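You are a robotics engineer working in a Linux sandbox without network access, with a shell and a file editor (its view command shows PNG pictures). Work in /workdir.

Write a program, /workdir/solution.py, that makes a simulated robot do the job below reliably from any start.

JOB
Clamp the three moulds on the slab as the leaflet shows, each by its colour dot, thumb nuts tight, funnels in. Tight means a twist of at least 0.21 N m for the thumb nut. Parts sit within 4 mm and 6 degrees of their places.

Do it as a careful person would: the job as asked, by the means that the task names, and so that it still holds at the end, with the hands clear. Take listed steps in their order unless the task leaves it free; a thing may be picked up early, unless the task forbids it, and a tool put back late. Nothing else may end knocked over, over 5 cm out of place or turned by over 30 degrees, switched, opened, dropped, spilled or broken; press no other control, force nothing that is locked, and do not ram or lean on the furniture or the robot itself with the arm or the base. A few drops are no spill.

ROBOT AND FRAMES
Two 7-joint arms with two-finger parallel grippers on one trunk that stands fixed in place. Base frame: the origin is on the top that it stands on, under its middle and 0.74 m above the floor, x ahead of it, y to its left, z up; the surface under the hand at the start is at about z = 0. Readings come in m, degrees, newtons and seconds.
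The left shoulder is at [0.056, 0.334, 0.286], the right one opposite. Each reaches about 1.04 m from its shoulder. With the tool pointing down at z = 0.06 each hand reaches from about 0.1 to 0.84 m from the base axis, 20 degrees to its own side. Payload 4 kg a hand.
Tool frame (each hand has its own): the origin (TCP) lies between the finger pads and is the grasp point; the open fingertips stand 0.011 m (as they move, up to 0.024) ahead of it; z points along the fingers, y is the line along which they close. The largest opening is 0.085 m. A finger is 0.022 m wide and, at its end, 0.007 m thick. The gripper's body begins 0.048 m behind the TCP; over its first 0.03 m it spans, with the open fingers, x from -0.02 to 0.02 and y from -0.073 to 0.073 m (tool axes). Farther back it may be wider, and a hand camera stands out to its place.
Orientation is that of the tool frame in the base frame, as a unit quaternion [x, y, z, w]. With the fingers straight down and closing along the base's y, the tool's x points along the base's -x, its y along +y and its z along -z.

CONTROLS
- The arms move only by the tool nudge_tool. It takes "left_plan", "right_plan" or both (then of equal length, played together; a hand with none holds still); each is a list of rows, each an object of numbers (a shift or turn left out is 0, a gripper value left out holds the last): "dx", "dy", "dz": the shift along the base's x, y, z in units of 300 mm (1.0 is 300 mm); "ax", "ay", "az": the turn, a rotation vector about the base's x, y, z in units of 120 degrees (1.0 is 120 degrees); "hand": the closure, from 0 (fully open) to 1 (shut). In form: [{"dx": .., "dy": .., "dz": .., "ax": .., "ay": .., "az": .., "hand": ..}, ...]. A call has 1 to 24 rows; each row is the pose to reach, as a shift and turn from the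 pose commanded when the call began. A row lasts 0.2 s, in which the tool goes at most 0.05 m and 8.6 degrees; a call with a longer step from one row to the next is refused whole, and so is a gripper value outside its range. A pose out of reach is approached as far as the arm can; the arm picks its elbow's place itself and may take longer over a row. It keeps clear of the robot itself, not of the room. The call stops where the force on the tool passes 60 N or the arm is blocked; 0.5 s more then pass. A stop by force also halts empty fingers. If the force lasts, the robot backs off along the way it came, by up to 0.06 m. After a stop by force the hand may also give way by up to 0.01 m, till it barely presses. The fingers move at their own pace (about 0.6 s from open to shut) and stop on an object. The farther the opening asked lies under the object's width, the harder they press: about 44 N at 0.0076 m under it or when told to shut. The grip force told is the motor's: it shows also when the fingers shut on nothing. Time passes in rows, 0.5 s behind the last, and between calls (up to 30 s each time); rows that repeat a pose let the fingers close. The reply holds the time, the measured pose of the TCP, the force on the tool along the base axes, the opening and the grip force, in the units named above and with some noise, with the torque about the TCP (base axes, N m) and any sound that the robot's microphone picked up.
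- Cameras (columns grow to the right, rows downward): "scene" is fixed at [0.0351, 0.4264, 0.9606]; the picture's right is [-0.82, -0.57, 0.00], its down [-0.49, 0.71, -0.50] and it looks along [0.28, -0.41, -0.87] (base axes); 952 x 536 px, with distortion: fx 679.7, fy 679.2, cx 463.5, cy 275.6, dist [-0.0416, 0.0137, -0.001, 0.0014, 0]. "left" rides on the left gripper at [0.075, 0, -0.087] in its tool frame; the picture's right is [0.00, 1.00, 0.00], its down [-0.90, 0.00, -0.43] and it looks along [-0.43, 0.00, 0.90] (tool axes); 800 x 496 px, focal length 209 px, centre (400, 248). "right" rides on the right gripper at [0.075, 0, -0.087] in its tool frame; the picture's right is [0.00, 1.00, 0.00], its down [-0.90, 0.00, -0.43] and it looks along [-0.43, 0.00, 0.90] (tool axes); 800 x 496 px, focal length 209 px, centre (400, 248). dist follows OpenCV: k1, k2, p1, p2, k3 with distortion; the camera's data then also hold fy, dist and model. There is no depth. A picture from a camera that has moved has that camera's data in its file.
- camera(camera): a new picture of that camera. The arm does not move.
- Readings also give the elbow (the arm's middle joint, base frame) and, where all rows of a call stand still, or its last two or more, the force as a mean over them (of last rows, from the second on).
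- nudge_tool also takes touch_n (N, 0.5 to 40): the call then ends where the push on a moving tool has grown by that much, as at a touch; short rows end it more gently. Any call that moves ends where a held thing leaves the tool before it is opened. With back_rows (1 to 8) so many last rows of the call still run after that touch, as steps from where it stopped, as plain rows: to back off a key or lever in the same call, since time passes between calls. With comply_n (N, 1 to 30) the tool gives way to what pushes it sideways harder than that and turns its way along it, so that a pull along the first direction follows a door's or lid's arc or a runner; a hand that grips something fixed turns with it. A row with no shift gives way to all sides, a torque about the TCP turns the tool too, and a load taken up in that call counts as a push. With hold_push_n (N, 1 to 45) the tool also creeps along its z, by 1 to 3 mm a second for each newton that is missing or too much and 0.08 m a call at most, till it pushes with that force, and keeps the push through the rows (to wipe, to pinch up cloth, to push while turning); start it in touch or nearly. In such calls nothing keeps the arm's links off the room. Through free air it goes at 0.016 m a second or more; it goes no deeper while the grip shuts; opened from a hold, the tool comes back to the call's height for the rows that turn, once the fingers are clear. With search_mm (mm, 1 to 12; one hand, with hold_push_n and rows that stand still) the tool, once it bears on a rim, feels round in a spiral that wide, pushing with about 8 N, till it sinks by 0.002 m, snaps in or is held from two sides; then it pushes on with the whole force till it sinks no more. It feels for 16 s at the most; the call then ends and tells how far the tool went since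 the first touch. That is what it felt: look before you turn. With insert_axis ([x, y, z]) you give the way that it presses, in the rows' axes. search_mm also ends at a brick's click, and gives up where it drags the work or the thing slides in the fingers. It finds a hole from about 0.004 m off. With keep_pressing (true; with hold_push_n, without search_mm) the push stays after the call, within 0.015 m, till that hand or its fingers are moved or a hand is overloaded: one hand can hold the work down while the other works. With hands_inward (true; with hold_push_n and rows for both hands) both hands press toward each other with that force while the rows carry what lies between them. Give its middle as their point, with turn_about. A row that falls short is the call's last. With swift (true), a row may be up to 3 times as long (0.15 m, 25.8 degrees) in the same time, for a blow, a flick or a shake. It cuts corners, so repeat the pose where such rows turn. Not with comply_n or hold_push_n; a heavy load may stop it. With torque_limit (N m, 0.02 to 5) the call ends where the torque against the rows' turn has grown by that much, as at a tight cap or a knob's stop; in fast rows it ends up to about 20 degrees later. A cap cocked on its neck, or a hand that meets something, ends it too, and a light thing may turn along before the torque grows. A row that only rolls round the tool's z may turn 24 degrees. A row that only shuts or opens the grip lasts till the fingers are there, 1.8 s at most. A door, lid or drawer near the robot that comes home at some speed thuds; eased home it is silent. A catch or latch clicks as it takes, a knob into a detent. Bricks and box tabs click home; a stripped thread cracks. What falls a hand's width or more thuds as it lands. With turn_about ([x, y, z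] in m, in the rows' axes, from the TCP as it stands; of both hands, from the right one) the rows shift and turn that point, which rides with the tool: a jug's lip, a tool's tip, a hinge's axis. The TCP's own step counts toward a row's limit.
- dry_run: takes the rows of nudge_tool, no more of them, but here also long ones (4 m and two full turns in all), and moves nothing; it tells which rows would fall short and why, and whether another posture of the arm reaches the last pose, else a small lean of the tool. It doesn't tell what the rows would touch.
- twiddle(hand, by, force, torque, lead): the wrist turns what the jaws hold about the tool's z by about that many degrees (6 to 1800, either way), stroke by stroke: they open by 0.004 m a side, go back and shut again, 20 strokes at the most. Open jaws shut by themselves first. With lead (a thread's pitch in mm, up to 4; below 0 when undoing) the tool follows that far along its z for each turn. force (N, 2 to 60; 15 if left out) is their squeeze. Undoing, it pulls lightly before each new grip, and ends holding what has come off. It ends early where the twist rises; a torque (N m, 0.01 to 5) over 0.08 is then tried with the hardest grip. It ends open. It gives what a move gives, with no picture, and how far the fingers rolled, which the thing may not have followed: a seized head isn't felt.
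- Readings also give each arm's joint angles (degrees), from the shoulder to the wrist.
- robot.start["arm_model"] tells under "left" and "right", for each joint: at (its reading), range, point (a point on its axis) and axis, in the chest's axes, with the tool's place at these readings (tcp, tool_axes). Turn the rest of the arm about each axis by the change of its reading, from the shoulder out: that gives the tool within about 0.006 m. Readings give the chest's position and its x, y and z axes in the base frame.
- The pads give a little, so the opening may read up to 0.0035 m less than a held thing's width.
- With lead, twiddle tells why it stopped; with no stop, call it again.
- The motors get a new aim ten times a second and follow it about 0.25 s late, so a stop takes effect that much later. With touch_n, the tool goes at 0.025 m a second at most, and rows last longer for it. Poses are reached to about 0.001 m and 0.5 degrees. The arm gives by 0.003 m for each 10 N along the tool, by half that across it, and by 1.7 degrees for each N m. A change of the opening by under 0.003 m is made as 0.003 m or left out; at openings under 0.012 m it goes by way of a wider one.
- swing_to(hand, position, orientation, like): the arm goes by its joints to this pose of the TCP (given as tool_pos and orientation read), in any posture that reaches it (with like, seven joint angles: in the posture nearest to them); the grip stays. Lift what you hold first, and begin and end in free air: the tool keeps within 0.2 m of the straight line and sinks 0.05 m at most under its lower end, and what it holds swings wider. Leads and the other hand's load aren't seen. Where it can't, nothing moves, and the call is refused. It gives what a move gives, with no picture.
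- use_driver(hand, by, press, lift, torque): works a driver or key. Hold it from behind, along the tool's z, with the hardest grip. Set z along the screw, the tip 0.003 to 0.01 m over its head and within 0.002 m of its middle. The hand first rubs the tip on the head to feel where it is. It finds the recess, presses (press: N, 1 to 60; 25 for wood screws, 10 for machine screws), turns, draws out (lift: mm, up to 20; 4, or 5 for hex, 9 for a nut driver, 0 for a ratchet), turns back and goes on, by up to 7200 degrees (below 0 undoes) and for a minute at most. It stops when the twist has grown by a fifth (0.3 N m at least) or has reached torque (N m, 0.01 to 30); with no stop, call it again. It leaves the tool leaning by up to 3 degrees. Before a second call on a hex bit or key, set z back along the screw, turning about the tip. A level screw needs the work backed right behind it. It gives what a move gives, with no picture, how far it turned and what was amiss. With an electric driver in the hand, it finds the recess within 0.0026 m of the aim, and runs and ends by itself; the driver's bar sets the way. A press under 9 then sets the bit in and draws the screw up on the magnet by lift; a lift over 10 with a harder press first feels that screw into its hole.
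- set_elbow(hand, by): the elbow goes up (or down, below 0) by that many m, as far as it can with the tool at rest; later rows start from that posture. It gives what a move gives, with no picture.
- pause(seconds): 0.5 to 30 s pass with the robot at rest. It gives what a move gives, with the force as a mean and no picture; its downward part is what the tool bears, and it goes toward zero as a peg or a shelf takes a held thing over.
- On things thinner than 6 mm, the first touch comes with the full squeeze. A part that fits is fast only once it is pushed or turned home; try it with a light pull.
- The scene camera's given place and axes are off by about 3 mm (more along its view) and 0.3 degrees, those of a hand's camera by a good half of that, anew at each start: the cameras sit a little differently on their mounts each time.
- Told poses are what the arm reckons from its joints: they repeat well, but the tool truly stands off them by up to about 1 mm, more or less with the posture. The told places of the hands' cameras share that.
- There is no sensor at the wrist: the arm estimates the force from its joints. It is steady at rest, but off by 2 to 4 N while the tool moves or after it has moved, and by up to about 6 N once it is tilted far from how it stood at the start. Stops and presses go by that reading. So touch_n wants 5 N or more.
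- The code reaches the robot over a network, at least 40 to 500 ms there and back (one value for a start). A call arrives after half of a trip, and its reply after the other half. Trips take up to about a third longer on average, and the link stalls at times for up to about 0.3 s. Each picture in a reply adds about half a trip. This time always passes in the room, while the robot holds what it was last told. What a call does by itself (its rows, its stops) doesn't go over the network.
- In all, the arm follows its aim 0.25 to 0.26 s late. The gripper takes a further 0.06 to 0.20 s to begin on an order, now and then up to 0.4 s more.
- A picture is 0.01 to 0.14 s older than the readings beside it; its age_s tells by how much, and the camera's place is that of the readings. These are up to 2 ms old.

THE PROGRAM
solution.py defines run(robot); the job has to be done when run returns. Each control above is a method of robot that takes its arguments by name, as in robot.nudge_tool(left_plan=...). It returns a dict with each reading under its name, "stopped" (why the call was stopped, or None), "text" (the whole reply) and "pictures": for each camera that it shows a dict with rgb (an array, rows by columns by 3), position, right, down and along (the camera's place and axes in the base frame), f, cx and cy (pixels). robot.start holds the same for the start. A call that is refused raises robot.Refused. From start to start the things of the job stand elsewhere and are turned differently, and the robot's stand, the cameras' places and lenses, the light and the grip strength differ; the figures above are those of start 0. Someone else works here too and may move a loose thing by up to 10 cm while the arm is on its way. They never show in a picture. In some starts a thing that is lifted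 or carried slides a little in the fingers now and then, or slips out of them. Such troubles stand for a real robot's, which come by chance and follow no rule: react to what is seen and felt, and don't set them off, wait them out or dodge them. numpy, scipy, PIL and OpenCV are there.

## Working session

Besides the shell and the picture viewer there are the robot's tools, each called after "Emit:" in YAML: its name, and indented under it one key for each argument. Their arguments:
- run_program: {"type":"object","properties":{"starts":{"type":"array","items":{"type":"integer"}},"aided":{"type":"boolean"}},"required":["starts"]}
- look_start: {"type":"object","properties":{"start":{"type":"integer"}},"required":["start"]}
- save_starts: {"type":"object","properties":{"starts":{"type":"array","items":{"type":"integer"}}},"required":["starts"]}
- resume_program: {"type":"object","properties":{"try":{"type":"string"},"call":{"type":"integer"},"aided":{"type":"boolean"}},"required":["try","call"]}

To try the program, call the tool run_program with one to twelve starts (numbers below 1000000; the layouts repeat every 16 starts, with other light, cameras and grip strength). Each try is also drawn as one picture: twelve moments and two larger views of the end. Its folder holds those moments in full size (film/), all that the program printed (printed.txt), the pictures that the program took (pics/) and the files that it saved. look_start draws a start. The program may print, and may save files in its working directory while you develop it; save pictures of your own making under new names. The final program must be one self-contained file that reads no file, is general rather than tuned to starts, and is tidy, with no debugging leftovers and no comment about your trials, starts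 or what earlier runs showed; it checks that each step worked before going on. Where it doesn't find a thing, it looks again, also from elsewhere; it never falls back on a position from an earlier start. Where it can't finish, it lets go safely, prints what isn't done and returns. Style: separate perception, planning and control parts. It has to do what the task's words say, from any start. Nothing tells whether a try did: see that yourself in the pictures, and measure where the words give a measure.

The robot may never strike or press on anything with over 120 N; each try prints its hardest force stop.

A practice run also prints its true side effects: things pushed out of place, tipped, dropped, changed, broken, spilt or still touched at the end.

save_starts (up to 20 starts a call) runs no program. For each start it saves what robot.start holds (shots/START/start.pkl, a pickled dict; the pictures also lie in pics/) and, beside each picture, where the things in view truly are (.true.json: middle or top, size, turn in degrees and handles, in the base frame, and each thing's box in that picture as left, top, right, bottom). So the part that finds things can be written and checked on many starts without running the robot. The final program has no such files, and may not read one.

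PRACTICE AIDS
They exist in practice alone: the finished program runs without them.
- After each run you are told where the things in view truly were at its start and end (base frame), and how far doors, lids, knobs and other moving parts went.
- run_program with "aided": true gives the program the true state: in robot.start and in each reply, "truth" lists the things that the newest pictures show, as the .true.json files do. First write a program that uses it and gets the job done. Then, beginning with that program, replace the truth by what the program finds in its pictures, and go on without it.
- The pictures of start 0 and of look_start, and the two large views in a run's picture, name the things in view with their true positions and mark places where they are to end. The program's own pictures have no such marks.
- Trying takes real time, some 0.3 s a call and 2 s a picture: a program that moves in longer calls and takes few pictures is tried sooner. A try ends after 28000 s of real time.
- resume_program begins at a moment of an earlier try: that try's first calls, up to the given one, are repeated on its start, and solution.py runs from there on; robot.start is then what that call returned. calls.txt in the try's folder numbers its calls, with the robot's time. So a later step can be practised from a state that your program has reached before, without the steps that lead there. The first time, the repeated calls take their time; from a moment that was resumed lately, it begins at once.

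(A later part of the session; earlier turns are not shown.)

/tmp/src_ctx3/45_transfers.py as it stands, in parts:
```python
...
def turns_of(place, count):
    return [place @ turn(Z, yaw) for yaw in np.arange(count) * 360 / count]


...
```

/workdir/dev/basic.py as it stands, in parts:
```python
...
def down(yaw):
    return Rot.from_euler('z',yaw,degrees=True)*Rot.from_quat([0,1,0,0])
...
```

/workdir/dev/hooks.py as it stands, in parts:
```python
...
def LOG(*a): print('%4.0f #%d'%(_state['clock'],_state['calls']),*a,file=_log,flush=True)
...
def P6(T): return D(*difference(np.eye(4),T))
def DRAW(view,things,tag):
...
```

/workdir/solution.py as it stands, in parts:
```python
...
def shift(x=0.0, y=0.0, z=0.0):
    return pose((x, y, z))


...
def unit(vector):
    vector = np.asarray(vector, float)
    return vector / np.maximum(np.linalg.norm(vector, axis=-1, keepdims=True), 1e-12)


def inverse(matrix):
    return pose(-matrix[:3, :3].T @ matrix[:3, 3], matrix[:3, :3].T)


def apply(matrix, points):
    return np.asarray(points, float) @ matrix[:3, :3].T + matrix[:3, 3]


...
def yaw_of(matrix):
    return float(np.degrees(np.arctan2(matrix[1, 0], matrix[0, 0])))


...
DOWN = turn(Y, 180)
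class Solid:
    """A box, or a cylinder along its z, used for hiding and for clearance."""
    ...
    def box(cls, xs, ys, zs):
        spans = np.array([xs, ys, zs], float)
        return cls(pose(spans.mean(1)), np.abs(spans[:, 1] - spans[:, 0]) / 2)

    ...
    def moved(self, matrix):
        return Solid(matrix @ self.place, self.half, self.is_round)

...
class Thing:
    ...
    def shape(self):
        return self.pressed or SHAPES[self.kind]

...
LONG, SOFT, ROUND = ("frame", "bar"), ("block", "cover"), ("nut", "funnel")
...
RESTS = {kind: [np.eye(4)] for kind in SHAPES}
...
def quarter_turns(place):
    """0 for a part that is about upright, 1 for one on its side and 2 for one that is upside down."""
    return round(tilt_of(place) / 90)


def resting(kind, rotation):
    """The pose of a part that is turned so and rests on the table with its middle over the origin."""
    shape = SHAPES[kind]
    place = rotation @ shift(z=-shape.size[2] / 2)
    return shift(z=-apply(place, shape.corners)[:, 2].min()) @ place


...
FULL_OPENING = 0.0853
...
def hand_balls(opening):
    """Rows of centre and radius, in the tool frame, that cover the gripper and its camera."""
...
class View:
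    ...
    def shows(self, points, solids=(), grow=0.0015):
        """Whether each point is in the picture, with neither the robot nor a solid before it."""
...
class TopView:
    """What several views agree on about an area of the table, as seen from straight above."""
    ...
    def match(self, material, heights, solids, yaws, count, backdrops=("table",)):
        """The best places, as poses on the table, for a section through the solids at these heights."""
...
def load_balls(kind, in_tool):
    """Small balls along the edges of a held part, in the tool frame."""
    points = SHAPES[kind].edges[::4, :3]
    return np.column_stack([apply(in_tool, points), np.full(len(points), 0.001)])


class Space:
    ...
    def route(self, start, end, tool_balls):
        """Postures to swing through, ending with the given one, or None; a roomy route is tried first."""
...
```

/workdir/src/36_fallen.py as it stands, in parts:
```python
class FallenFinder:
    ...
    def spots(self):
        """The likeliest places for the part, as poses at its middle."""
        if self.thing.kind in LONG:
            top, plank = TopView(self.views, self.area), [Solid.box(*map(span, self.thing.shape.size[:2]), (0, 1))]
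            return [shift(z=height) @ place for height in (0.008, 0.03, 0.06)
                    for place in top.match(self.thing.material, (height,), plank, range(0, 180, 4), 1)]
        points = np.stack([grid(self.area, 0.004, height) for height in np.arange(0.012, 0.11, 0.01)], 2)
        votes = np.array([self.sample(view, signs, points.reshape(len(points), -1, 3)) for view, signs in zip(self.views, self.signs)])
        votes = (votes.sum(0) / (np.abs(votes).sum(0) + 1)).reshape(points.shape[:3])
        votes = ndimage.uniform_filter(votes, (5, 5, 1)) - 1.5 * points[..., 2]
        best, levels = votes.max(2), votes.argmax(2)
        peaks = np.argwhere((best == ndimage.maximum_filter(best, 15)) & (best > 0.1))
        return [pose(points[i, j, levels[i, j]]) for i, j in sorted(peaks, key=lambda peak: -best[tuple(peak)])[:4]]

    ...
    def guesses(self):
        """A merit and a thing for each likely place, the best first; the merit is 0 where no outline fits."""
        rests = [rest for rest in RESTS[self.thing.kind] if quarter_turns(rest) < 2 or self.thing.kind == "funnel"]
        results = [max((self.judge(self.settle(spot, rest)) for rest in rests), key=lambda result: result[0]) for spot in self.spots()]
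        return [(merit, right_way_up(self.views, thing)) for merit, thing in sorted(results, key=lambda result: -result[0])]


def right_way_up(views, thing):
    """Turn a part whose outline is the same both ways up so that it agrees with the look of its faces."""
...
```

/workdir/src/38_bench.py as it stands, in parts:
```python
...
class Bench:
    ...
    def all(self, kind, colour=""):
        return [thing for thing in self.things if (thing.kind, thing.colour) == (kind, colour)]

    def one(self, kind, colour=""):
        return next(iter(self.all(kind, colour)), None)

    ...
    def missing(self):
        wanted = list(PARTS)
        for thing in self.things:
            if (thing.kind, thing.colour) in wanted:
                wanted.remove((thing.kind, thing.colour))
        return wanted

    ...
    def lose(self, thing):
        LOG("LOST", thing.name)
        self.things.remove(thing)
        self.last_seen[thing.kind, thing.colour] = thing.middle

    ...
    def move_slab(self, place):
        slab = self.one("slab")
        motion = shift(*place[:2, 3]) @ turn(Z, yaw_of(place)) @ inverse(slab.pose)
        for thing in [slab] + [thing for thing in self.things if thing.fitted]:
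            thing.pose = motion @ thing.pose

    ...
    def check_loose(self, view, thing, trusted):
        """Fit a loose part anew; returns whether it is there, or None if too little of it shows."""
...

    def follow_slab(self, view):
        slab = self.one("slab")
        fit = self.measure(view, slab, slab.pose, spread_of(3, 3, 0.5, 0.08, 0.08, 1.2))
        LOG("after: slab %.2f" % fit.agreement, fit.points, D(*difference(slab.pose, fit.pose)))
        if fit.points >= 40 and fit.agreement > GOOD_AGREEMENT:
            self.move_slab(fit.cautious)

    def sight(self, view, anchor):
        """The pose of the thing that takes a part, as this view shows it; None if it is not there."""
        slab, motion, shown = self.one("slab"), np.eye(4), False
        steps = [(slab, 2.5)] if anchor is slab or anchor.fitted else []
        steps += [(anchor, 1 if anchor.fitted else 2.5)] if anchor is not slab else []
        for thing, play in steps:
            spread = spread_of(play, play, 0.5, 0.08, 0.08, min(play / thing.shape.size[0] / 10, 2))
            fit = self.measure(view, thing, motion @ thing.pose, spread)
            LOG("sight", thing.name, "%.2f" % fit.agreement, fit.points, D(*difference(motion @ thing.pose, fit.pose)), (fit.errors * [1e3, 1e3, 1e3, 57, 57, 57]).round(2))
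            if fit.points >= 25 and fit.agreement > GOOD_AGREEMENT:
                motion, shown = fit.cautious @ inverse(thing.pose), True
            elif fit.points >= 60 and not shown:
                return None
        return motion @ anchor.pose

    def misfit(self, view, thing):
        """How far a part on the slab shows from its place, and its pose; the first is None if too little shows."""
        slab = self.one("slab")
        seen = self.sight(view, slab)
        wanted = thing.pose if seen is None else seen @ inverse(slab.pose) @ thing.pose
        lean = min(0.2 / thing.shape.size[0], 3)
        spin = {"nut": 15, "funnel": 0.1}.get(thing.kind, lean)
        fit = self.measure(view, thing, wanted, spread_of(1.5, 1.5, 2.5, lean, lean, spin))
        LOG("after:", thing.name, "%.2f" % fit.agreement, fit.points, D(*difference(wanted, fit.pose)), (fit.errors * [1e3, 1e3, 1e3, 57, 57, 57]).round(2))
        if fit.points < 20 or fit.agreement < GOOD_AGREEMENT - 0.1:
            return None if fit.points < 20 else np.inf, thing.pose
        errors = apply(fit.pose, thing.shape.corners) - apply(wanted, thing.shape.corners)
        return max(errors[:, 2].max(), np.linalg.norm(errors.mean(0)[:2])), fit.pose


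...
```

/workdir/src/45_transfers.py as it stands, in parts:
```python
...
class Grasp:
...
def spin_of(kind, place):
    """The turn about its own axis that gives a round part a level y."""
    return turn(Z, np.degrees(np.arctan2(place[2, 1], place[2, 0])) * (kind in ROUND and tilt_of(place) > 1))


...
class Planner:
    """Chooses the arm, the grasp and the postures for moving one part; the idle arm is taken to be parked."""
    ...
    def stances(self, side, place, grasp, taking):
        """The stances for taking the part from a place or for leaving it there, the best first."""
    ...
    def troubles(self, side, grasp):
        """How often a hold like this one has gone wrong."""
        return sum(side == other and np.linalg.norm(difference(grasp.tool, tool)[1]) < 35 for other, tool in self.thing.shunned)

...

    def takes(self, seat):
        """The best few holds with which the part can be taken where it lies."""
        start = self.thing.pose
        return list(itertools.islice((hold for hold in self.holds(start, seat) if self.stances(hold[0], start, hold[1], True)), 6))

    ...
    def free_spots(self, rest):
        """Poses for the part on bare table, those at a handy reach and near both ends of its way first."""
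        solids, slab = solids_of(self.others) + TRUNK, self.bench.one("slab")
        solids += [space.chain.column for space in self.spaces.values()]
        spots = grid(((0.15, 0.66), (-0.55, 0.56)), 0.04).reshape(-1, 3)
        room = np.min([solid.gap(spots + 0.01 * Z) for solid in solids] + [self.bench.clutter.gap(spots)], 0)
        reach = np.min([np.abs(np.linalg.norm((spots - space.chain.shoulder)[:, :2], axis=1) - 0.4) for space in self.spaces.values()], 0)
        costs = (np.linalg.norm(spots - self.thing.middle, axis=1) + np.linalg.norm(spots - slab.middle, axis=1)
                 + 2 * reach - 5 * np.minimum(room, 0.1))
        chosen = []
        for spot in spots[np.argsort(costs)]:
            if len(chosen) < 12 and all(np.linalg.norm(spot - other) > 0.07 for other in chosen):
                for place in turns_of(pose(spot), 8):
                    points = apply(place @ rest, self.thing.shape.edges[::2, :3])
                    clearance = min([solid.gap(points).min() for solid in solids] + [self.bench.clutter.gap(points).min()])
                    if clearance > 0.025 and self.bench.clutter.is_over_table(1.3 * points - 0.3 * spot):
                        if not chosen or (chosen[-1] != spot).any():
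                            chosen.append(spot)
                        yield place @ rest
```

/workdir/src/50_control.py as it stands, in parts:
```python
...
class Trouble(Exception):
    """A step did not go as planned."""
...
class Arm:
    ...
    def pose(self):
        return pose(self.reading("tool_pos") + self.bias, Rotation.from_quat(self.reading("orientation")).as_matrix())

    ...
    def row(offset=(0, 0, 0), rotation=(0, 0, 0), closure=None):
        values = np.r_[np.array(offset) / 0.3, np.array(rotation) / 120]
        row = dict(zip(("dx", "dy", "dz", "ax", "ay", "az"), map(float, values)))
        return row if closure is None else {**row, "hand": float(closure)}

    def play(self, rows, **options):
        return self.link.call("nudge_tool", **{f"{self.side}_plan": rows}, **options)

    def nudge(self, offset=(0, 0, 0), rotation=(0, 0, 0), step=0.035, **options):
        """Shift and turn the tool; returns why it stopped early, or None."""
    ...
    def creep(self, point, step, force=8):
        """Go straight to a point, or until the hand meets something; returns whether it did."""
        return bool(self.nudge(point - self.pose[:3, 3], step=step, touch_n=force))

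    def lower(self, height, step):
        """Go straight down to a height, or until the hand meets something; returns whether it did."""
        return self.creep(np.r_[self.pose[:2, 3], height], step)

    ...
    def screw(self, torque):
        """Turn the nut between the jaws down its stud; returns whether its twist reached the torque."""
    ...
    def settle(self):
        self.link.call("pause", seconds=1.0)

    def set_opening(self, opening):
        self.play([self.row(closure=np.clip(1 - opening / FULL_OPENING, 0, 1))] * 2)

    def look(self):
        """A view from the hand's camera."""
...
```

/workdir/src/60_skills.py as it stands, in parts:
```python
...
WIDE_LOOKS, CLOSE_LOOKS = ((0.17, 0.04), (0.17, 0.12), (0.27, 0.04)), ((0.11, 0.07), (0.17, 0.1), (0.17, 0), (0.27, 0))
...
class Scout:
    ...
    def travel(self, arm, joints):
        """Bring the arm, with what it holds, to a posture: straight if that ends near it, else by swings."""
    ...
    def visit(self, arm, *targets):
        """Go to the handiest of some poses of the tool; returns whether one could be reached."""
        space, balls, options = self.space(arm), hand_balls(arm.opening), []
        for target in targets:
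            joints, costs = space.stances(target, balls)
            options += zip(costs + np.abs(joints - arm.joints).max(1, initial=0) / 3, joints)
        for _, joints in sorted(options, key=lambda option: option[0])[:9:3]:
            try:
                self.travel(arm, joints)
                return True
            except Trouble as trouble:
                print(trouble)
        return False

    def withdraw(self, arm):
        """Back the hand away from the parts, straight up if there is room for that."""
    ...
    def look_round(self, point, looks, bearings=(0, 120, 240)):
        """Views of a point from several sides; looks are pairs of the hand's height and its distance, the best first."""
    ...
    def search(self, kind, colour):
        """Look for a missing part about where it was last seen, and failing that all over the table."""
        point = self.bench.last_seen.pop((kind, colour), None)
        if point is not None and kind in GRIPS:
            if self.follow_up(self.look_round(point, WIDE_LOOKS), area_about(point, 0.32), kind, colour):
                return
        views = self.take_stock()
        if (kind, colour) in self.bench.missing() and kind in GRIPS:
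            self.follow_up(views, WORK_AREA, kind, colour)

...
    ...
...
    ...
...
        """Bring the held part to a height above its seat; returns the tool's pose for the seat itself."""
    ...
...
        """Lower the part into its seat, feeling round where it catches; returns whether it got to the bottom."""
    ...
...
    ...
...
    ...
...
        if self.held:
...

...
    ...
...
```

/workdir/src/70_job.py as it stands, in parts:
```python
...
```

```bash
        return False


# ============================================================================
# Control: taking parts and seating them
# ============================================================================

NUT_TORQUE = 0.32
SEATED = 0.0035


class Fitter(Scout):
    """Carries out transfers, and makes good what goes wrong in them."""

    transfer = None

    def plan(self, things, seat):
        """One of the things and a transfer for it: to the seat if there is one, else to a stop on the way."""
        chains, postures = ({side: getattr(arm, name) for side, arm in self.arms.items()} for name in ("chain", "joints"))
        planners = [Planner(self.bench, chains, self.parks, postures, thing) for thing in things]
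        for way, planner in itertools.product((Planner.direct, Planner.relay), planners):
            if transfer := way(planner, seat):
                return planner.thing, transfer
        raise Trouble(f"there is no way to move the {things[0].name}")

    def carry_out(self, thing, transfer):
        LOG("=== transfer", thing.name, transfer.side, round(transfer.cost, 1), transfer.seat.anchor is not None, "lean %.0f %.0f" % (angle(transfer.pick.tool[:3, 2], -Z), angle(transfer.put.tool[:3, 2], -Z)))
        arm, self.transfer = self.take_arm(transfer.side), transfer
        thing.shunned += ((transfer.side, transfer.grasp.tool),)
        self.pick(arm, thing)
        self.travel(arm, transfer.put.joints)
        is_tight = self.screw_on(arm) if thing.kind == "nut" and transfer.seat.anchor else self.put(arm)
        self.let_go(arm, transfer.put, transfer.seat.pose(transfer.place))
        if transfer.seat.anchor and transfer.seat.anchor.kind != "holder":
            self.check_seated(arm, thing)
            thing.fitted = is_tight
        elif self.bench.check_loose(arm.look(), thing, True) is not True:
            self.bench.lose(thing)
        thing.shunned = ()

    def pick(self, arm, thing):
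        stance, grasp = self.transfer.pick, self.transfer.grasp
        back = pose(0.04 * unit(stance.way))
        arm.set_opening(stance.opening)
        self.travel(arm, stance.joints)
        for _ in range(2):
            view = arm.look()
            shown = self.bench.review(view, thing)
            DRAW(view, self.bench.things, "pick")
            goal = self.keeping_spin(thing, thing.pose, stance.tool @ inverse(grasp.tool)) @ grasp.tool
            offset, rotation = difference(stance.tool, goal)
            LOG("pick", thing.name, shown, D(offset, rotation))
            if not shown or np.linalg.norm(offset) > 0.012 or np.linalg.norm(rotation) > 12:
                raise Trouble(f"the {thing.name} is not where it was")
            arm.move(back @ goal)
        arm.align(back @ goal)
        if arm.creep(goal[:3, 3] + 0.003 * unit(stance.way), 0.004) or arm.creep(goal[:3, 3], 0.0015):
            raise Trouble(f"the fingers met something at the {thing.name}")
        arm.align(goal, 0.0005)
        arm.set_opening(0.0)
        LOG("gripped", arm.opening, grasp.width, arm.reading("gripper_force"), arm.reading("contact_force"))
        if abs(arm.opening - grasp.width + 0.001) > 0.004:
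            arm.set_opening(stance.opening)
            self.bench.lose(thing)
            raise Trouble(f"the {thing.name} did not come between the fingers")
        self.held, self.in_hand = thing, inverse(goal) @ thing.pose
        if arm.creep(goal[:3, 3] + 0.012 * unit(stance.way), 0.004, 15):
            raise Trouble(f"the {thing.name} is stuck")
        arm.move(pose(stance.way) @ goal, 0.02)
        self.check_hold(arm, arm.look())

    @staticmethod
    def keeping_spin(thing, place, former):
        """A round part's new pose, with no more turn about its axis than it had in a former one."""
        if thing.kind not in ROUND:
            return place
        hinge = np.cross(former[:3, 2], place[:3, 2]) + 1e-12
        return pose(place[:3, 3]) @ turn(hinge, angle(former[:3, 2], place[:3, 2])) @ pose(rotation=former[:3, :3])

    def check_hold(self, arm, view):
        """Make sure that the part is in the fingers and measure how it sits there."""
        thing, grasp = self.held, self.transfer.grasp
        if abs(arm.opening - grasp.width + 0.001) > 0.004:
            raise Trouble(f"the {thing.name} is not in the fingers")
        thing.pose, solids = view.tool @ self.in_hand, self.bench.near(view.tool[:3, 3], 0.1, thing)
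        pressed = replace(thing)
        if thing.kind in SOFT:
            pressed.pressed = thing.shape.squeezed(np.abs(grasp.tool[:3, 1]).argmax(), arm.opening - 0.0005)
        fits = [fit_outline([view], pressed, solids, spread_of(2, 0.7, 2, 0.5, 2, 0.5), view.tool @ shift(z=0.015))]
        if fits[0].agreement < 0.75:
            fits.append(fit_outline([view], pressed, solids, spread_of(5, 0.7, 5, 0.5, 8, 0.5), view.tool @ shift(z=0.015)))
        fit = fits[-1] if fits[-1].agreement > fits[0].agreement + 0.1 else fits[0]
        LOG("in hand", P6(shift(z=-0.015) @ inverse(view.tool) @ fit.pose @ grasp.tool @ shift(z=0.015)), "agr %.2f" % fit.agreement, fit.points, len(fits), (fit.errors * [1e3, 1e3, 1e3, 57, 57, 57]).round(2))
        if fit.agreement > 0.4:
            thing.pose, self.in_hand = fit.pose, inverse(view.tool) @ fit.pose

    def aim(self, arm):
        """The pose of the tool that puts the part in its seat, from a fresh view of both."""
        view, thing, seat = arm.look(), self.held, self.transfer.seat
        self.check_hold(arm, view)
        base = self.bench.sight(view, seat.anchor) if seat.anchor else np.eye(4)
        DRAW(view, self.bench.things, "aim")
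        if base is None:
            raise Moved(f"the {seat.anchor.name} is not where it was")
        goal = self.keeping_spin(thing, base @ self.transfer.place, thing.pose) @ inverse(self.in_hand)
        if angle(goal[:3, 2], self.transfer.put.tool[:3, 2]) > 15:
            raise Trouble(f"the {thing.name} has turned in the fingers")
        return goal

    def line_up(self, arm, height):
        """Bring the held part to a height above its seat; returns the tool's pose for the seat itself."""
        for _ in range(4):
            goal = self.aim(arm)
            above = shift(z=height) @ goal
            offset, rotation = difference(arm.pose, above)
            LOG("line up", D(offset, rotation))
            if np.linalg.norm(offset[:2]) > 0.004 or np.linalg.norm(rotation) > 2:
                arm.move(shift(z=max(-offset[2], 0)) @ above)
            if np.linalg.norm(offset) < 0.003 and np.linalg.norm(rotation) < 1.5:
                break
            if offset[2] < -0.003 and arm.creep(above[:3, 3], 0.005, 12):
                raise Trouble(f"the {self.held.name} met something on its way down")
            arm.move(above, 0.015)
        arm.align(above)
        return goal

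    def slide_in(self, arm, goal):
        """Lower the part into its seat, feeling round where it catches; returns whether it got to the bottom."""
        bottom, depth = goal[2, 3], self.transfer.seat.depth
        slack = 0.006 if not depth else 0.003 if depth > PIN else 0.002
        for _ in range(4):
            for height, step in ((depth - 0.005, 0.001), (0.003, 0.002), (-0.002, 0.001)):
                if max(bottom + height, bottom - 0.002) < arm.pose[2, 3] and arm.lower(bottom + max(height, -0.002), step):
                    break
            LOG("lowered", D(*difference(goal, arm.pose)), arm.reading("contact_force"))
            if arm.pose[2, 3] - bottom < slack:
                return True
            sank = depth and arm.feel_in()
            LOG("felt", D(*difference(goal, arm.pose)), arm.reading("contact_force"), sank)
            if not sank or arm.pose[2, 3] - bottom < 0.001:
                return bool(sank)
        return False

    def put(self, arm):
        clear = self.transfer.seat.depth + 0.005
        for _ in range(3):
            goal = self.line_up(arm, clear)
            if self.slide_in(arm, goal):
                return True
            DRAW(arm.look(), self.bench.things, "stuck")
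            arm.creep(np.r_[arm.pose[:2, 3], goal[2, 3] + clear + 0.003], 0.004, 20)
        raise Trouble(f"the {self.held.name} does not go in")

    def screw_on(self, arm):
        """Set the nut on its stud and turn it down; returns whether it came tight."""
        depth = self.transfer.seat.depth
        for _ in range(3):
            goal = self.line_up(arm, depth + 0.004)
            touched = arm.lower(goal[2, 3] + 0.003, 0.001)
            LOG("nut touch", touched, D(*difference(goal, arm.pose)), arm.reading("contact_force"))
            if touched and (arm.pose[2, 3] - goal[2, 3] < depth - 0.0012 or arm.feel_in()):
                self.held.pose, self.held = self.transfer.seat.pose(self.transfer.place), None
                return arm.screw(NUT_TORQUE)
            arm.nudge((0, 0, goal[2, 3] + depth + 0.008 - arm.pose[2, 3]), step=0.005)
        raise Trouble("the nut does not find its stud")

    def let_go(self, arm, stance, place):
        """Open the fingers on a part that has been set down at a pose, and leave it by the way of a stance."""
        if self.held:
            self.held.pose = place
        arm.set_opening(stance.opening)
        self.held = None
        arm.nudge(stance.way, step=0.02)

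    def check_seated(self, arm, thing):
        """Make sure that a part sits in its place on the slab, with a second look from elsewhere if in doubt."""
        view = arm.look()
        thing.fitted = True
        self.bench.follow_slab(view)
        results = [self.bench.misfit(view, thing)]
        DRAW(view, self.bench.things, "after")
        if results[0][0] is None or results[0][0] > SEATED:
            for view in self.look_round(thing.middle, CLOSE_LOOKS, yaw_of(arm.pose @ DOWN) + np.array([90, 200])):
                self.bench.follow_slab(view)
                results.append(self.bench.misfit(view, thing))
                DRAW(view, self.bench.things, "after")
        results = sorted((result for result in results if result[0] is not None), key=lambda result: result[0])
        if results and results[(len(results) - 1) // 2][0] > SEATED:
            thing.fitted, thing.pose = False, results[0][1]
            if results[0][0] == np.inf:
                self.bench.lose(thing)
            raise Trouble(f"the {thing.name} does not sit in its place")

    def recover(self):
        """After a trouble: put back a part that is still held, give up one that is not, and draw the hand away."""
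        arm, thing = self.working, self.held
        arm.settle()
        if thing and arm.opening > 0.004:
            self.put_back(arm)
            return
        if thing:
            LOG("DROPPED", thing.name, P6(arm.pose))
            thing.pose, self.held = arm.pose @ self.in_hand, None
            self.bench.lose(thing)
        self.withdraw(arm)
        if arm.pose[2, 3] > 0.1:
            arm.set_opening(FULL_OPENING)

    def put_back(self, arm):
        """Set the held part down where it came from."""
        thing, stance = self.held, self.transfer.pick
        origin = stance.tool @ inverse(self.transfer.grasp.tool)
        goal = self.keeping_spin(thing, origin, stance.tool @ self.in_hand) @ inverse(self.in_hand)
        if distance(arm.pose, goal) > 0.02:
            self.withdraw(arm)
            self.travel(arm, stance.joints)
            arm.move(pose(stance.way) @ goal)
        arm.creep(goal[:3, 3] + 0.01 * unit(stance.way), 0.004) or arm.creep(goal[:3, 3] - 0.003 * Z, 0.001)
        self.let_go(arm, stance, origin)

    def set_down_here(self):
        """The last resort for a part that is still held: lower it until it bears on something, and open."""
        arm = self.working
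        if self.held:
            arm.lower(0.0, 0.003)
            arm.set_opening(min(arm.opening + 0.01, FULL_OPENING))
            self.held = None
        self.withdraw(arm)


E
cat > src/70_job.py <<'E'
# ============================================================================
# The job
# ============================================================================

MOST_TROUBLES, MOST_TRANSFERS = 9, 80  # for one step, and for the whole job


def leaflet_steps(bench):
    """The leaflet's steps in their order, each as a part's kind, its colour and its seat."""
    slab = bench.one("slab")
    yield "frame", "", Seat(slab, turns_of(shift(z=FRAME_FOOT), 2), STUD_TOP - FRAME_FOOT)
    frame = bench.one("frame")
    for colour, x in zip(bench.dots, STATIONS):
        sense = np.sign(frame.pose[:3, 0] @ slab.pose[:3, 0])
        yield "block", colour, Seat(frame, turns_of(shift(sense * x), 2), RAIL, RAIL)
    for colour in bench.dots:
        yield "cover", colour, Seat(bench.one("block", colour), turns_of(shift(z=BLOCK), 2), PIN)
    yield "bar", "", Seat(slab, turns_of(shift(z=BAR_TOP - BAR), 2), STUD_TOP - BAR_TOP + BAR)
    for x in (-STUD_X, STUD_X):
        yield "nut", "", Seat(slab, turns_of(shift(x, 0, BAR_TOP), 12), STUD_TOP - BAR_TOP)
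    for x in STATIONS:
        yield "funnel", "", Seat(bench.one("bar"), turns_of(shift(x, 0, BAR - SPOUT), 12), SPOUT)


def next_step(bench):
    """The first step whose seat has no part fitted in it, or None."""
    for kind, colour, seat in leaflet_steps(bench):
        if not any(thing.fitted and distance(thing.pose, seat.pose(seat.places[0])) < 0.02 for thing in bench.all(kind, colour)):
            return kind, colour, seat
    return None


def funnels_on(bench, thing):
    """The loose funnels that stand or lie on a part."""
    below = thing.solids()[0]
    return [funnel for funnel in bench.all("funnel") if not funnel.fitted and thing.kind == "bar"
            and below.gap(funnel.corners * [1, 1, 0] + below.place[2, 3] * Z).min() < 0.004]


def holder_seat(bench, funnel):
    """The holder's free holes."""
    holder, others = bench.one("holder"), [other for other in bench.all("funnel") if other is not funnel]
    if holder is None:
        raise Moved("the holder is not where it was")
    free = [x for x in STATIONS if all(np.linalg.norm((other.middle - apply(holder.pose, x * X))[:2]) > 0.04 for other in others)]
    if not free:
        raise Moved("the holder has no free hole")
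    return Seat(holder, [place for x in free for place in turns_of(shift(x, 0, HOLDER - SPOUT), 12)], SPOUT)


def work_on(fitter, kind, colour, seat):
    """Do the next thing that a step needs: find its part, clear it, turn it or seat it."""
    bench = fitter.bench
    for lost in [part for part in bench.missing() if part in bench.last_seen]:
        fitter.search(*lost)
    things = [thing for thing in bench.all(kind, colour) if not thing.fitted]
    if not things:
        fitter.search(kind, colour)
        if all(thing.fitted for thing in bench.all(kind, colour)):
            raise Trouble(f"the {f'{colour} {kind}'.strip()} is not to be found")
        return
    things.sort(key=lambda thing: distance(thing.pose, seat.pose(seat.places[0])))
    if in_the_way := funnels_on(bench, things[0]):
        things, seat = in_the_way[:1], holder_seat(bench, in_the_way[0])
    fitter.carry_out(*fitter.plan(things, seat))


def assemble(fitter):
    bench, troubles, is_stale = fitter.bench, [], True
    for _ in range(MOST_TRANSFERS):
        try:
            if fitter.held:
                fitter.recover()
            if is_stale:
                fitter.take_stock()
            if not bench.dots:
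                raise Moved("the slab and its dots are not to be found")
            is_stale, step = False, next_step(bench)
            if step is None:
                return
            work_on(fitter, *step)
        except Trouble as trouble:
            print(trouble)
            LOG("TROUBLE", trouble)
            troubles.append(sum(thing.fitted for thing in bench.things))
            if troubles.count(troubles[-1]) >= MOST_TROUBLES:
                return
            is_stale = isinstance(trouble, Moved) or troubles.count(troubles[-1]) % 3 == 0
            with suppress(Trouble):
                fitter.recover()


def run(robot):
    fitter = Fitter(robot)
    assemble(fitter)
    with suppress(Trouble):
        fitter.set_down_here()
    for arm in fitter.arms.values():
        with suppress(Trouble):
            fitter.park(arm)
    undone = [f"{colour} {kind}".strip() for kind, colour in PARTS if kind in GRIPS]
    for thing in fitter.bench.things:
        if thing.fitted:
            undone.remove(thing.name)
    print("Not fitted: " + ", ".join(undone) if undone else "The moulds are clamped and the funnels are in.")
E
python3 - <<'E'
p='/workdir/src/00_header.py'; s=open(p).read()
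s=s.replace("import itertools\n","import itertools\nfrom contextlib import suppress\n"); open(p,'w').write(s)
p='/workdir/src/50_control.py'; s=open(p).read()
s=s.replace('''class Link:''','''class Moved(Trouble):
    """The bench is no longer as it was last surveyed."""


class Link:'''); open(p,'w').write(s)
E
bash build.sh; python3 -m pyflakes solution.py 2>&1 | head; sed -i 's/r=F.find(); t=d/G=F.guesses(); F.results=G; r=G[0][1] if G and G[0][0] else None; t=d/; s/,str(getattr.*$/)/' /tmp/d3.py;  bash /tmp/two.sh /tmp/d3.py | sort -k2,2 -k1,1 | awk '{k=$2; if (k!=p) printf "\n%s: ",k; p=k; $2=""; printf "%s; ",$0}' | sed 's/ err//g; s/[0-9]*s \[/[/g'
```

```text
python3.13: No module named pyflakes
bar: 177.7  t180 2 -1 [2.18, 2.14]; 180.9  t0 2 1 [2.24, 2.23]; 181.9  t0 0 7 [2.17, 2.16]; 182.9  t0 1 2 [2.13, 2.12]; 183.8  t90 1 -1 [1.57]; 188.8  t0 2 3 [2.11, 2.11]; 190.7  t62 1 -1 [1.71, 1.71]; 
block: 177.1  t0 2 3 [1.95, 1.94, 1.94]; 177.2  t0 2 3 [1.89, 1.75, 1.74]; 180.1  t0 1 1 [2.02, 2.01, 2.01]; 180.2  t0 2 1 [1.99, 1.99, 1.99]; 181.1  t0 1 3 [2.01, 2.01, 2.01]; 181.3  t169 1 1 [2.03, 2.03, 2.02]; 182.0  t169 3 0 [1.95, 1.93, 1.91]; 182.3  t0 1 1 [2.06, 2.06, 2.05]; 188.2  t0 2 1 [2.04, 2.04, 2.04]; 190.0  t0 1 3 [1.97, 1.97, 1.96]; 190.1  t0 1 1 [1.96, 1.96, 1.95]; 191.1  t169 2 0 [1.93, 1.93, 1.92]; 191.2  t0 2 2 [1.95, 1.95, 1.95]; 
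cover: 177.0  t180 2 -1 [2.11, 2.09, 2.04]; 177.3  t0 2 1 [1.97, 1.96, 1.96]; 180.0  t0 2 1 [2.12, 2.12, 2.12]; 180.3  t90 1 0 [1.63]; 181.0  t0 1 1 [2.0, 2.0, 1.98]; 181.2  t90 1 -1 [1.71]; 182.1  t22 0 1 [2.03]; 182.2  t0 0 2 [2.11, 2.11, 2.11]; 183.0  t0 1 2 [1.83]; 183.1  t180 1 -1 [1.92, 1.92, 1.91]; 183.2  t0 1 1 [2.04]; 188.0  t0 2 1 [1.91, 1.91, 1.9]; 188.1  t0 2 1 [1.88]; 190.2  t180 1 -2 [2.06]; 191.0  t90 2 -0 [1.7]; 191.3  t180 2 -1 [1.93]; 
frame: 177.6  t0 2 0 [1.79, 1.79]; 180.8  t0 1 0 [1.79, 1.78, 1.78]; 181.8  t26 1 0 [1.93, 1.93, 1.93]; 182.8  NONE t6 []; 183.7  t0 1 0 [1.83, 1.83]; 188.7  t0 1 0 [1.86, 1.84]; 190.6  t0 1 0 [1.85, 1.85, 1.84]; 191.7  t7 2 0 [1.72, 1.72]; 
funnel: 180.6  t65 42 -0 BAD [1.48, 1.41]; 180.7  t65 1 -2 [1.55]; 181.6  t65 1 -3 [1.73]; 181.7  t65 1 -0 [1.98]; 182.6  t65 1 2 [1.54]; 182.7  t65 2 -1 [1.89, 0.86]; 183.5  t180 1 -1 [1.89]; 183.6  t180 1 -3 [1.33]; 188.5  t65 1 2 [0.99]; 188.6  t180 1 -2 [1.41]; 190.5  t87 5 -20 BAD [1.64]; 191.5  t107 20 -63 BAD [1.37]; 191.6  t65 2 1 [1.84]; 
nut: 177.4  t0 3 34 BAD [1.17]; 177.5  t0 2 3 [1.27]; 180.4  t0 2 3 [1.94]; 180.5  t0 1 2 [1.94]; 181.4  t0 2 11 BAD [1.69]; 181.5  t0 1 7 [1.51]; 182.4  t180 3 -51 BAD [1.39]; 182.5  t0 345 14 BAD [1.0, 0.98]; 183.3  t180 404 -48 BAD [1.18]; 183.4  t0 1 2 [1.89]; 188.3  t0 2 7 [1.93]; 188.4  t90 2 1 [1.24]; 190.3  t0 1 1 [2.04]; 190.4  t0 1 3 [1.99]; 191.4  t90 2 1 [1.53]; 
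```

```bash
cd /workdir && python3 - <<'E'
p='src/36_fallen.py'; s=open(p).read()
s=s.replace('''            top, plank = TopView(self.views, self.area), [Solid.box(*map(span, self.thing.shape.size[:2]), (0, 1))]
            return [shift(z=height) @ place for height in (0.008, 0.03, 0.06)
                    for place in top.match(self.thing.material, (height,), plank, range(0, 180, 4), 1)]
''','''            top, spots = TopView(self.views, self.area), []
            for height in (0.008, 0.03, 0.06):
                solids = [solid.moved(shift(z=height - 0.008)) for solid in self.thing.shape.solids]
                spots += [shift(z=height) @ place for place in top.match(self.thing.material, (height,), solids, range(0, 180, 4), 2)]
            return spots
''')
s=s.replace('''        return [(merit, right_way_up(self.views, thing)) for merit, thing in sorted(results, key=lambda result: -result[0])]
''','''        guesses = []
        for merit, thing in sorted(results, key=lambda result: -result[0]):
            if all(np.linalg.norm(thing.middle - other.middle) > 0.04 for _, other in guesses):
                guesses.append((merit, right_way_up(self.views, thing)))
        return guesses
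''')
open(p,'w').write(s)

p='src/45_transfers.py'; s=open(p).read()
s=s.replace('''    def takes(self, seat):''','''    def set_down(self, side, grasp):
        """A stance from which the part, held with a grasp, can be left on bare table; None if there is none."""
        kind, space = self.thing.kind, self.spaces[side]
        loaded = np.vstack([hand_balls(grasp.width), load_balls(kind, inverse(grasp.tool))])
        spins = turns_of(spin_of(kind, grasp.tool[[0, 2, 0]]).T, 4)
        rests = [resting(kind, rest @ spin) for rest in RESTS[kind] for spin in (spins if quarter_turns(rest) == 1 else spins[:1])]
        for spot in self.free_spots(min(rests, key=lambda rest: (rest @ grasp.tool)[2, 2])):
            for stance in self.stances(side, spot, grasp, False)[:1]:
                if space.route(self.postures[side], stance.joints, loaded):
                    return stance
        return None

    def takes(self, seat):''')
s=s.replace('''        spins = turns_of(spin_of(kind, grasp.tool[[0, 2, 0]]).T, 4)
''','''        spins = turns_of(spin_of(kind, inverse(grasp.tool)).T, 4)
''')
s=s.replace('''                for place in turns_of(pose(spot), 8):
                    points''','''                for place in turns_of(pose(spot), 16 if self.thing.kind in LONG else 8):
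                    points''')
s=s.replace('''            if len(chosen) < 12 and all(np.linalg.norm(spot - other) > 0.07 for other in chosen):''','''            if len(chosen) < 12 and all(np.linalg.norm(spot - other) > 0.07 for other in chosen):''')
open(p,'w').write(s)

p='src/38_bench.py'; s=open(p).read()
a=s.index('    def follow_slab'); b=s.index('    def sight')
s=s[:a]+s[b:]
s=s.replace('''        """How far a part on the slab shows from its place, and its pose; the first is None if too little shows."""
        slab = self.one("slab")
        seen = self.sight(view, slab)
        wanted = thing.pose if seen is None else seen @ inverse(slab.pose) @ thing.pose
        lean''','''        """Follow the slab, then tell how far a fitted part is from its place (None if too little shows), and its pose."""
        slab, wanted = self.one("slab"), thing.pose
        if (seen := self.sight(view, slab)) is not None:
            wanted = seen @ inverse(slab.pose) @ wanted
            self.move_slab(seen)
        lean''')
open(p,'w').write(s)

p='src/60_skills.py'; s=open(p).read()
s=s.replace('''        """Go to the handiest of some poses of the tool; returns whether one could be reached."""
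        space, balls, options = self.space(arm), hand_balls(arm.opening), []''','''        """Go to the handiest of some poses and open the empty hand there; returns whether one could be reached."""
        space, balls, options = self.space(arm), hand_balls(FULL_OPENING), []''')
s=s.replace('''                self.travel(arm, joints)
                return True
''','''                self.travel(arm, joints)
                arm.set_opening(FULL_OPENING)
                return True
''')
s=s.replace('''        point = self.bench.last_seen.pop((kind, colour), None)
        if point''','''        point = self.bench.last_seen.pop((kind, colour), None)
        if (kind, colour) not in self.bench.missing():
            return
        if point''')
s=s.replace('''    def plan(self, things, seat):
        """One of the things and a transfer for it: to the seat if there is one, else to a stop on the way."""
        chains, postures = ({side: getattr(arm, name) for side, arm in self.arms.items()} for name in ("chain", "joints"))
        planners = [Planner(self.bench, chains, self.parks, postures, thing) for thing in things]
        for way, planner in itertools.product((Planner.direct, Planner.relay), planners):
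''','''    def planner(self, thing):
        chains, postures = ({side: getattr(arm, name) for side, arm in self.arms.items()} for name in ("chain", "joints"))
        return Planner(self.bench, chains, self.parks, postures, thing)

    def plan(self, things, seat):
        """One of the things and a transfer for it: to the seat if there is one, else to a stop on the way."""
        for way, planner in itertools.product((Planner.direct, Planner.relay), map(self.planner, things)):
''')
a=s.index('        is_tight = '); b=s.index('    def pick(self')
s=s[:a]+'''        if thing.kind == "nut" and transfer.seat.anchor:
            self.screw_on(arm)
        else:
            self.put(arm)
        arm.set_opening(transfer.put.opening)
        thing.pose, self.held = transfer.seat.pose(transfer.place), None
        arm.nudge(transfer.put.way, step=0.02)
        if transfer.seat.anchor and transfer.seat.anchor.kind != "holder":
            self.check_seated(thing, arm.look())
        elif not self.bench.check_loose(arm.look(), thing, True):
            self.bench.lose(thing)
        thing.shunned = ()

'''+s[b:]
s=s.replace('''        self.held, self.in_hand = thing, inverse(goal) @ thing.pose
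        if arm.creep(goal[:3, 3] + 0.012 * unit(stance.way), 0.004, 15):
            raise Trouble(f"the {thing.name} is stuck")
''','''        self.held, self.in_hand = thing, inverse(grasp.tool)
        if arm.creep(goal[:3, 3] + 0.012 * unit(stance.way), 0.004, 15):
            arm.creep(goal[:3, 3], 0.002)
            arm.set_opening(stance.opening)
            self.held = None
            raise Trouble(f"the {thing.name} is stuck")
''')
s=s.replace('''            goal = self.line_up(arm, clear)
            if self.slide_in(arm, goal):
                return True
''','''            goal = self.line_up(arm, clear)
            if self.slide_in(arm, goal):
                return
''')
s=s.replace('''        """Set the nut on its stud and turn it down; returns whether it came tight."""''','''        """Set the nut on its stud and turn it down until it is tight."""''')
s=s.replace('''                self.held.pose, self.held = self.transfer.seat.pose(self.transfer.place), None
                return arm.screw(NUT_TORQUE)
''','''                self.held.pose, self.held = self.transfer.seat.pose(self.transfer.place), None
                if not arm.screw(NUT_TORQUE):
                    raise Trouble("the nut does not come tight")
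                return
''')
a=s.index('    def let_go(self')
s=s[:a]+'''    def check_seated(self, thing, view):
        """Make sure that a part sits in its place on the slab, with more looks from elsewhere if in doubt."""
        thing.fitted = True
        results = [self.bench.misfit(view, thing)]
        DRAW(view, self.bench.things, "after")
        if results[0][0] is None or results[0][0] > SEATED:
            for other in self.look_round(thing.middle, CLOSE_LOOKS, yaw_of(view.tool @ DOWN) + np.array([90, 200])):
                results.append(self.bench.misfit(other, thing))
                DRAW(other, self.bench.things, "after")
        results = sorted((result for result in results if result[0] is not None), key=lambda result: result[0])
        if results and results[(len(results) - 1) // 2][0] > SEATED:
            thing.fitted, thing.pose = False, results[0][1]
            if results[0][0] == np.inf:
                self.bench.lose(thing)
            raise Trouble(f"the {thing.name} does not sit in its place")

    def check_funnels(self):
        """A last look at the funnels, the only parts that nothing holds down."""
        for view in self.look_round(self.bench.one("bar").middle, CLOSE_LOOKS, yaw_of(self.bench.one("bar").pose) + np.array([90])):
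            for funnel in self.bench.all("funnel"):
                self.check_seated(funnel, view)

    def recover(self):
        """After a trouble: set down a part that is still held, give up one that is not, and draw the hand away."""
        arm, thing = self.working, self.held
        arm.settle()
        if thing:
            with suppress(Trouble):
                self.set_down(arm)
            LOG("DROPPED", thing.name, P6(arm.pose), arm.opening)
            thing.pose, self.held = arm.pose @ self.in_hand, None
            self.bench.lose(thing)
        self.withdraw(arm)

    def set_down(self, arm):
        """Leave what the hand still holds on bare table, or failing that on whatever is under it."""
        if arm.opening > 0.004:
            self.withdraw(arm)
            stance = self.planner(self.held).set_down(arm.side, Grasp(inverse(self.in_hand), arm.opening + 0.001, 0))
            if stance:
                with suppress(Trouble):
                    self.travel(arm, stance.joints)
                arm.settle()
        if arm.opening > 0.004:
            ground = arm.pose[2, 3] - apply(arm.pose @ self.in_hand, self.held.shape.corners)[:, 2].min()
            if not arm.lower(ground + 0.008, 0.003):
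                arm.lower(ground - 0.01, 0.001)
            arm.set_opening(arm.opening + 0.012)


'''
open(p,'w').write(s)

p='src/70_job.py'; s=open(p).read()
s=s.replace('''            if fitter.held:
                fitter.recover()
''','')
s=s.replace('''            if step is None:
                return
''','''            if step is None:
                fitter.check_funnels()
                return
''')
s=s.replace('''            troubles.append(sum(thing.fitted for thing in bench.things))
            if troubles.count(troubles[-1]) >= MOST_TROUBLES:
                return
            is_stale = isinstance(trouble, Moved) or troubles.count(troubles[-1]) % 3 == 0
            with suppress(Trouble):
                fitter.recover()
''','''            with suppress(Trouble):
                fitter.recover()
            troubles.append(sum(thing.fitted for thing in bench.things))
            if troubles.count(troubles[-1]) >= MOST_TROUBLES:
                return
            is_stale = isinstance(trouble, Moved) or troubles.count(troubles[-1]) % 3 == 0
''')
s=s.replace('''    with suppress(Trouble):
        fitter.set_down_here()
''','')
open(p,'w').write(s)
p='src/50_control.py'; s=open(p).read()
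s=s.replace('''    def set_opening(self, opening):
        self.play([self.row(closure=np.clip(1 - opening / FULL_OPENING, 0, 1))] * 2)
''','''    def set_opening(self, opening):
        if abs(opening - self.opening) > 0.001:
            self.play([self.row(closure=np.clip(1 - opening / FULL_OPENING, 0, 1))] * 2)
''')
open(p,'w').write(s)
E
cat >> dev/hooks.py <<'E'
import traceback as _tb
_work=work_on
def work_on(*a):
    try: return _work(*a)
    except (ValueError,IndexError,TypeError,AttributeError,NameError,KeyError,cv2.error) as e:
        LOG('BUG',_tb.format_exc()); raise Trouble('bug %r'%e)
E
cat > dev/lint.py <<'E'
import ast,sys,builtins
src=open(sys.argv[1]).read(); t=ast.parse(src); import symtable
top=symtable.symtable(src,'x','exec'); G={s.get_name() for s in top.get_symbols() if s.is_assigned() or s.is_imported() or s.is_namespace()}
def walk(tb):
    for s in tb.get_symbols():
        if s.is_referenced() and s.is_global() and s.get_name() not in G and not hasattr(builtins,s.get_name()): print('undefined',s.get_name(),tb.get_name())
        if tb.get_type()=='function' and s.is_assigned() and not s.is_referenced() and s.get_name()!='_' and not any(s.get_name() in c.get_identifiers() for c in tb.get_children()): print('unused local',s.get_name(),tb.get_name())
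    for c in tb.get_children(): walk(c)
walk(top)
names=[n.id for n in ast.walk(t) if isinstance(n,ast.Name) and isinstance(n.ctx,ast.Load)]+[n.attr for n in ast.walk(t) if isinstance(n,ast.Attribute) and isinstance(n.ctx,ast.Load)]
defs={n.name for n in ast.walk(t) if isinstance(n,(ast.FunctionDef,ast.ClassDef))}
print('never used:',sorted(d for d in defs|G if d not in names and not d.startswith('__')))
stored={n.attr for n in ast.walk(t) if isinstance(n,ast.Attribute) and isinstance(n.ctx,ast.Store)}|{n.target.id for n in ast.walk(t) if isinstance(n,ast.AnnAssign)}
print('self/arm/bench attrs not defined:',sorted({n.attr for n in ast.walk(t) if isinstance(n,ast.Attribute) and ((isinstance(n.value,ast.Name) and n.value.id in('self','arm','bench','fitter','stance','transfer','thing','space')) or (isinstance(n.value,ast.Attribute) and n.value.attr in('bench','transfer')))}-defs-stored))
E
bash build.sh; python3 dev/lint.py solution.py; grep -h "stopped" runs/012_start16[456]/log.txt | cut -d' ' -f3- | sed 's/row [0-9]*//; s/#[0-9]* *//; s/; the comm.*//' | cut -c1-200 | sort | uniq -c | sort -rn | head -8
```

```text
unused local just_outside surface
unused local centre outline
unused local rest flanks
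unused local back hand_balls
unused local thickness hand_balls
unused local section match
unused local yaw match
unused local points nearest_views
unused local flips find_long
unused local place find_mould_halves
unused local cup lying_guesses
unused local solids lying_guesses
unused local model lying_guesses
unused local points lying_guesses
unused local size has_its_shade
unused local points read_dots
unused local labels read_dots
unused local count find_leaflet
unused local up find_leaflet
unused local points forget
unused local levels spots
unused local rests guesses
unused local points brass_share
unused local axes __init__
unused local points balls
unused local axes balls
unused local tighter stances
unused local rank stances
unused local spins set_down
unused local middle onward
unused local rest onward
unused local link __init__
unused local name genexpr
unused local below funnels_on
unused local others holder_seat
never used: ['run']
self/arm/bench attrs not defined: ['CARRY_HEIGHT', 'CELL', 'LEVELS', 'STEP', 'TALLEST']
     24 stopped nudge_tool stopped in  (left hand): the force on the tool changed by as much as was asked
     18 stopped nudge_tool stopped in  (right hand): the force on the tool changed by as much as was asked
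     12 stopped nudge_tool stopped in  (right hand): it sank and bears again, or is held from two sides
      7 stopped nudge_tool stopped in  (left hand): it sank and bears again, or is held from two sides
      2 stopped twiddle the twist at the wrist rose to the torque asked for
      1 stopped swing_to stopped (left hand): the held thing left the tool
      1 TROUBLE the left arm did not finish its swing (stopped (left hand): the held thing left the tool
      1 97 stopped nudge_tool stopped in  (right hand): the force on the tool changed by as much as was asked
```

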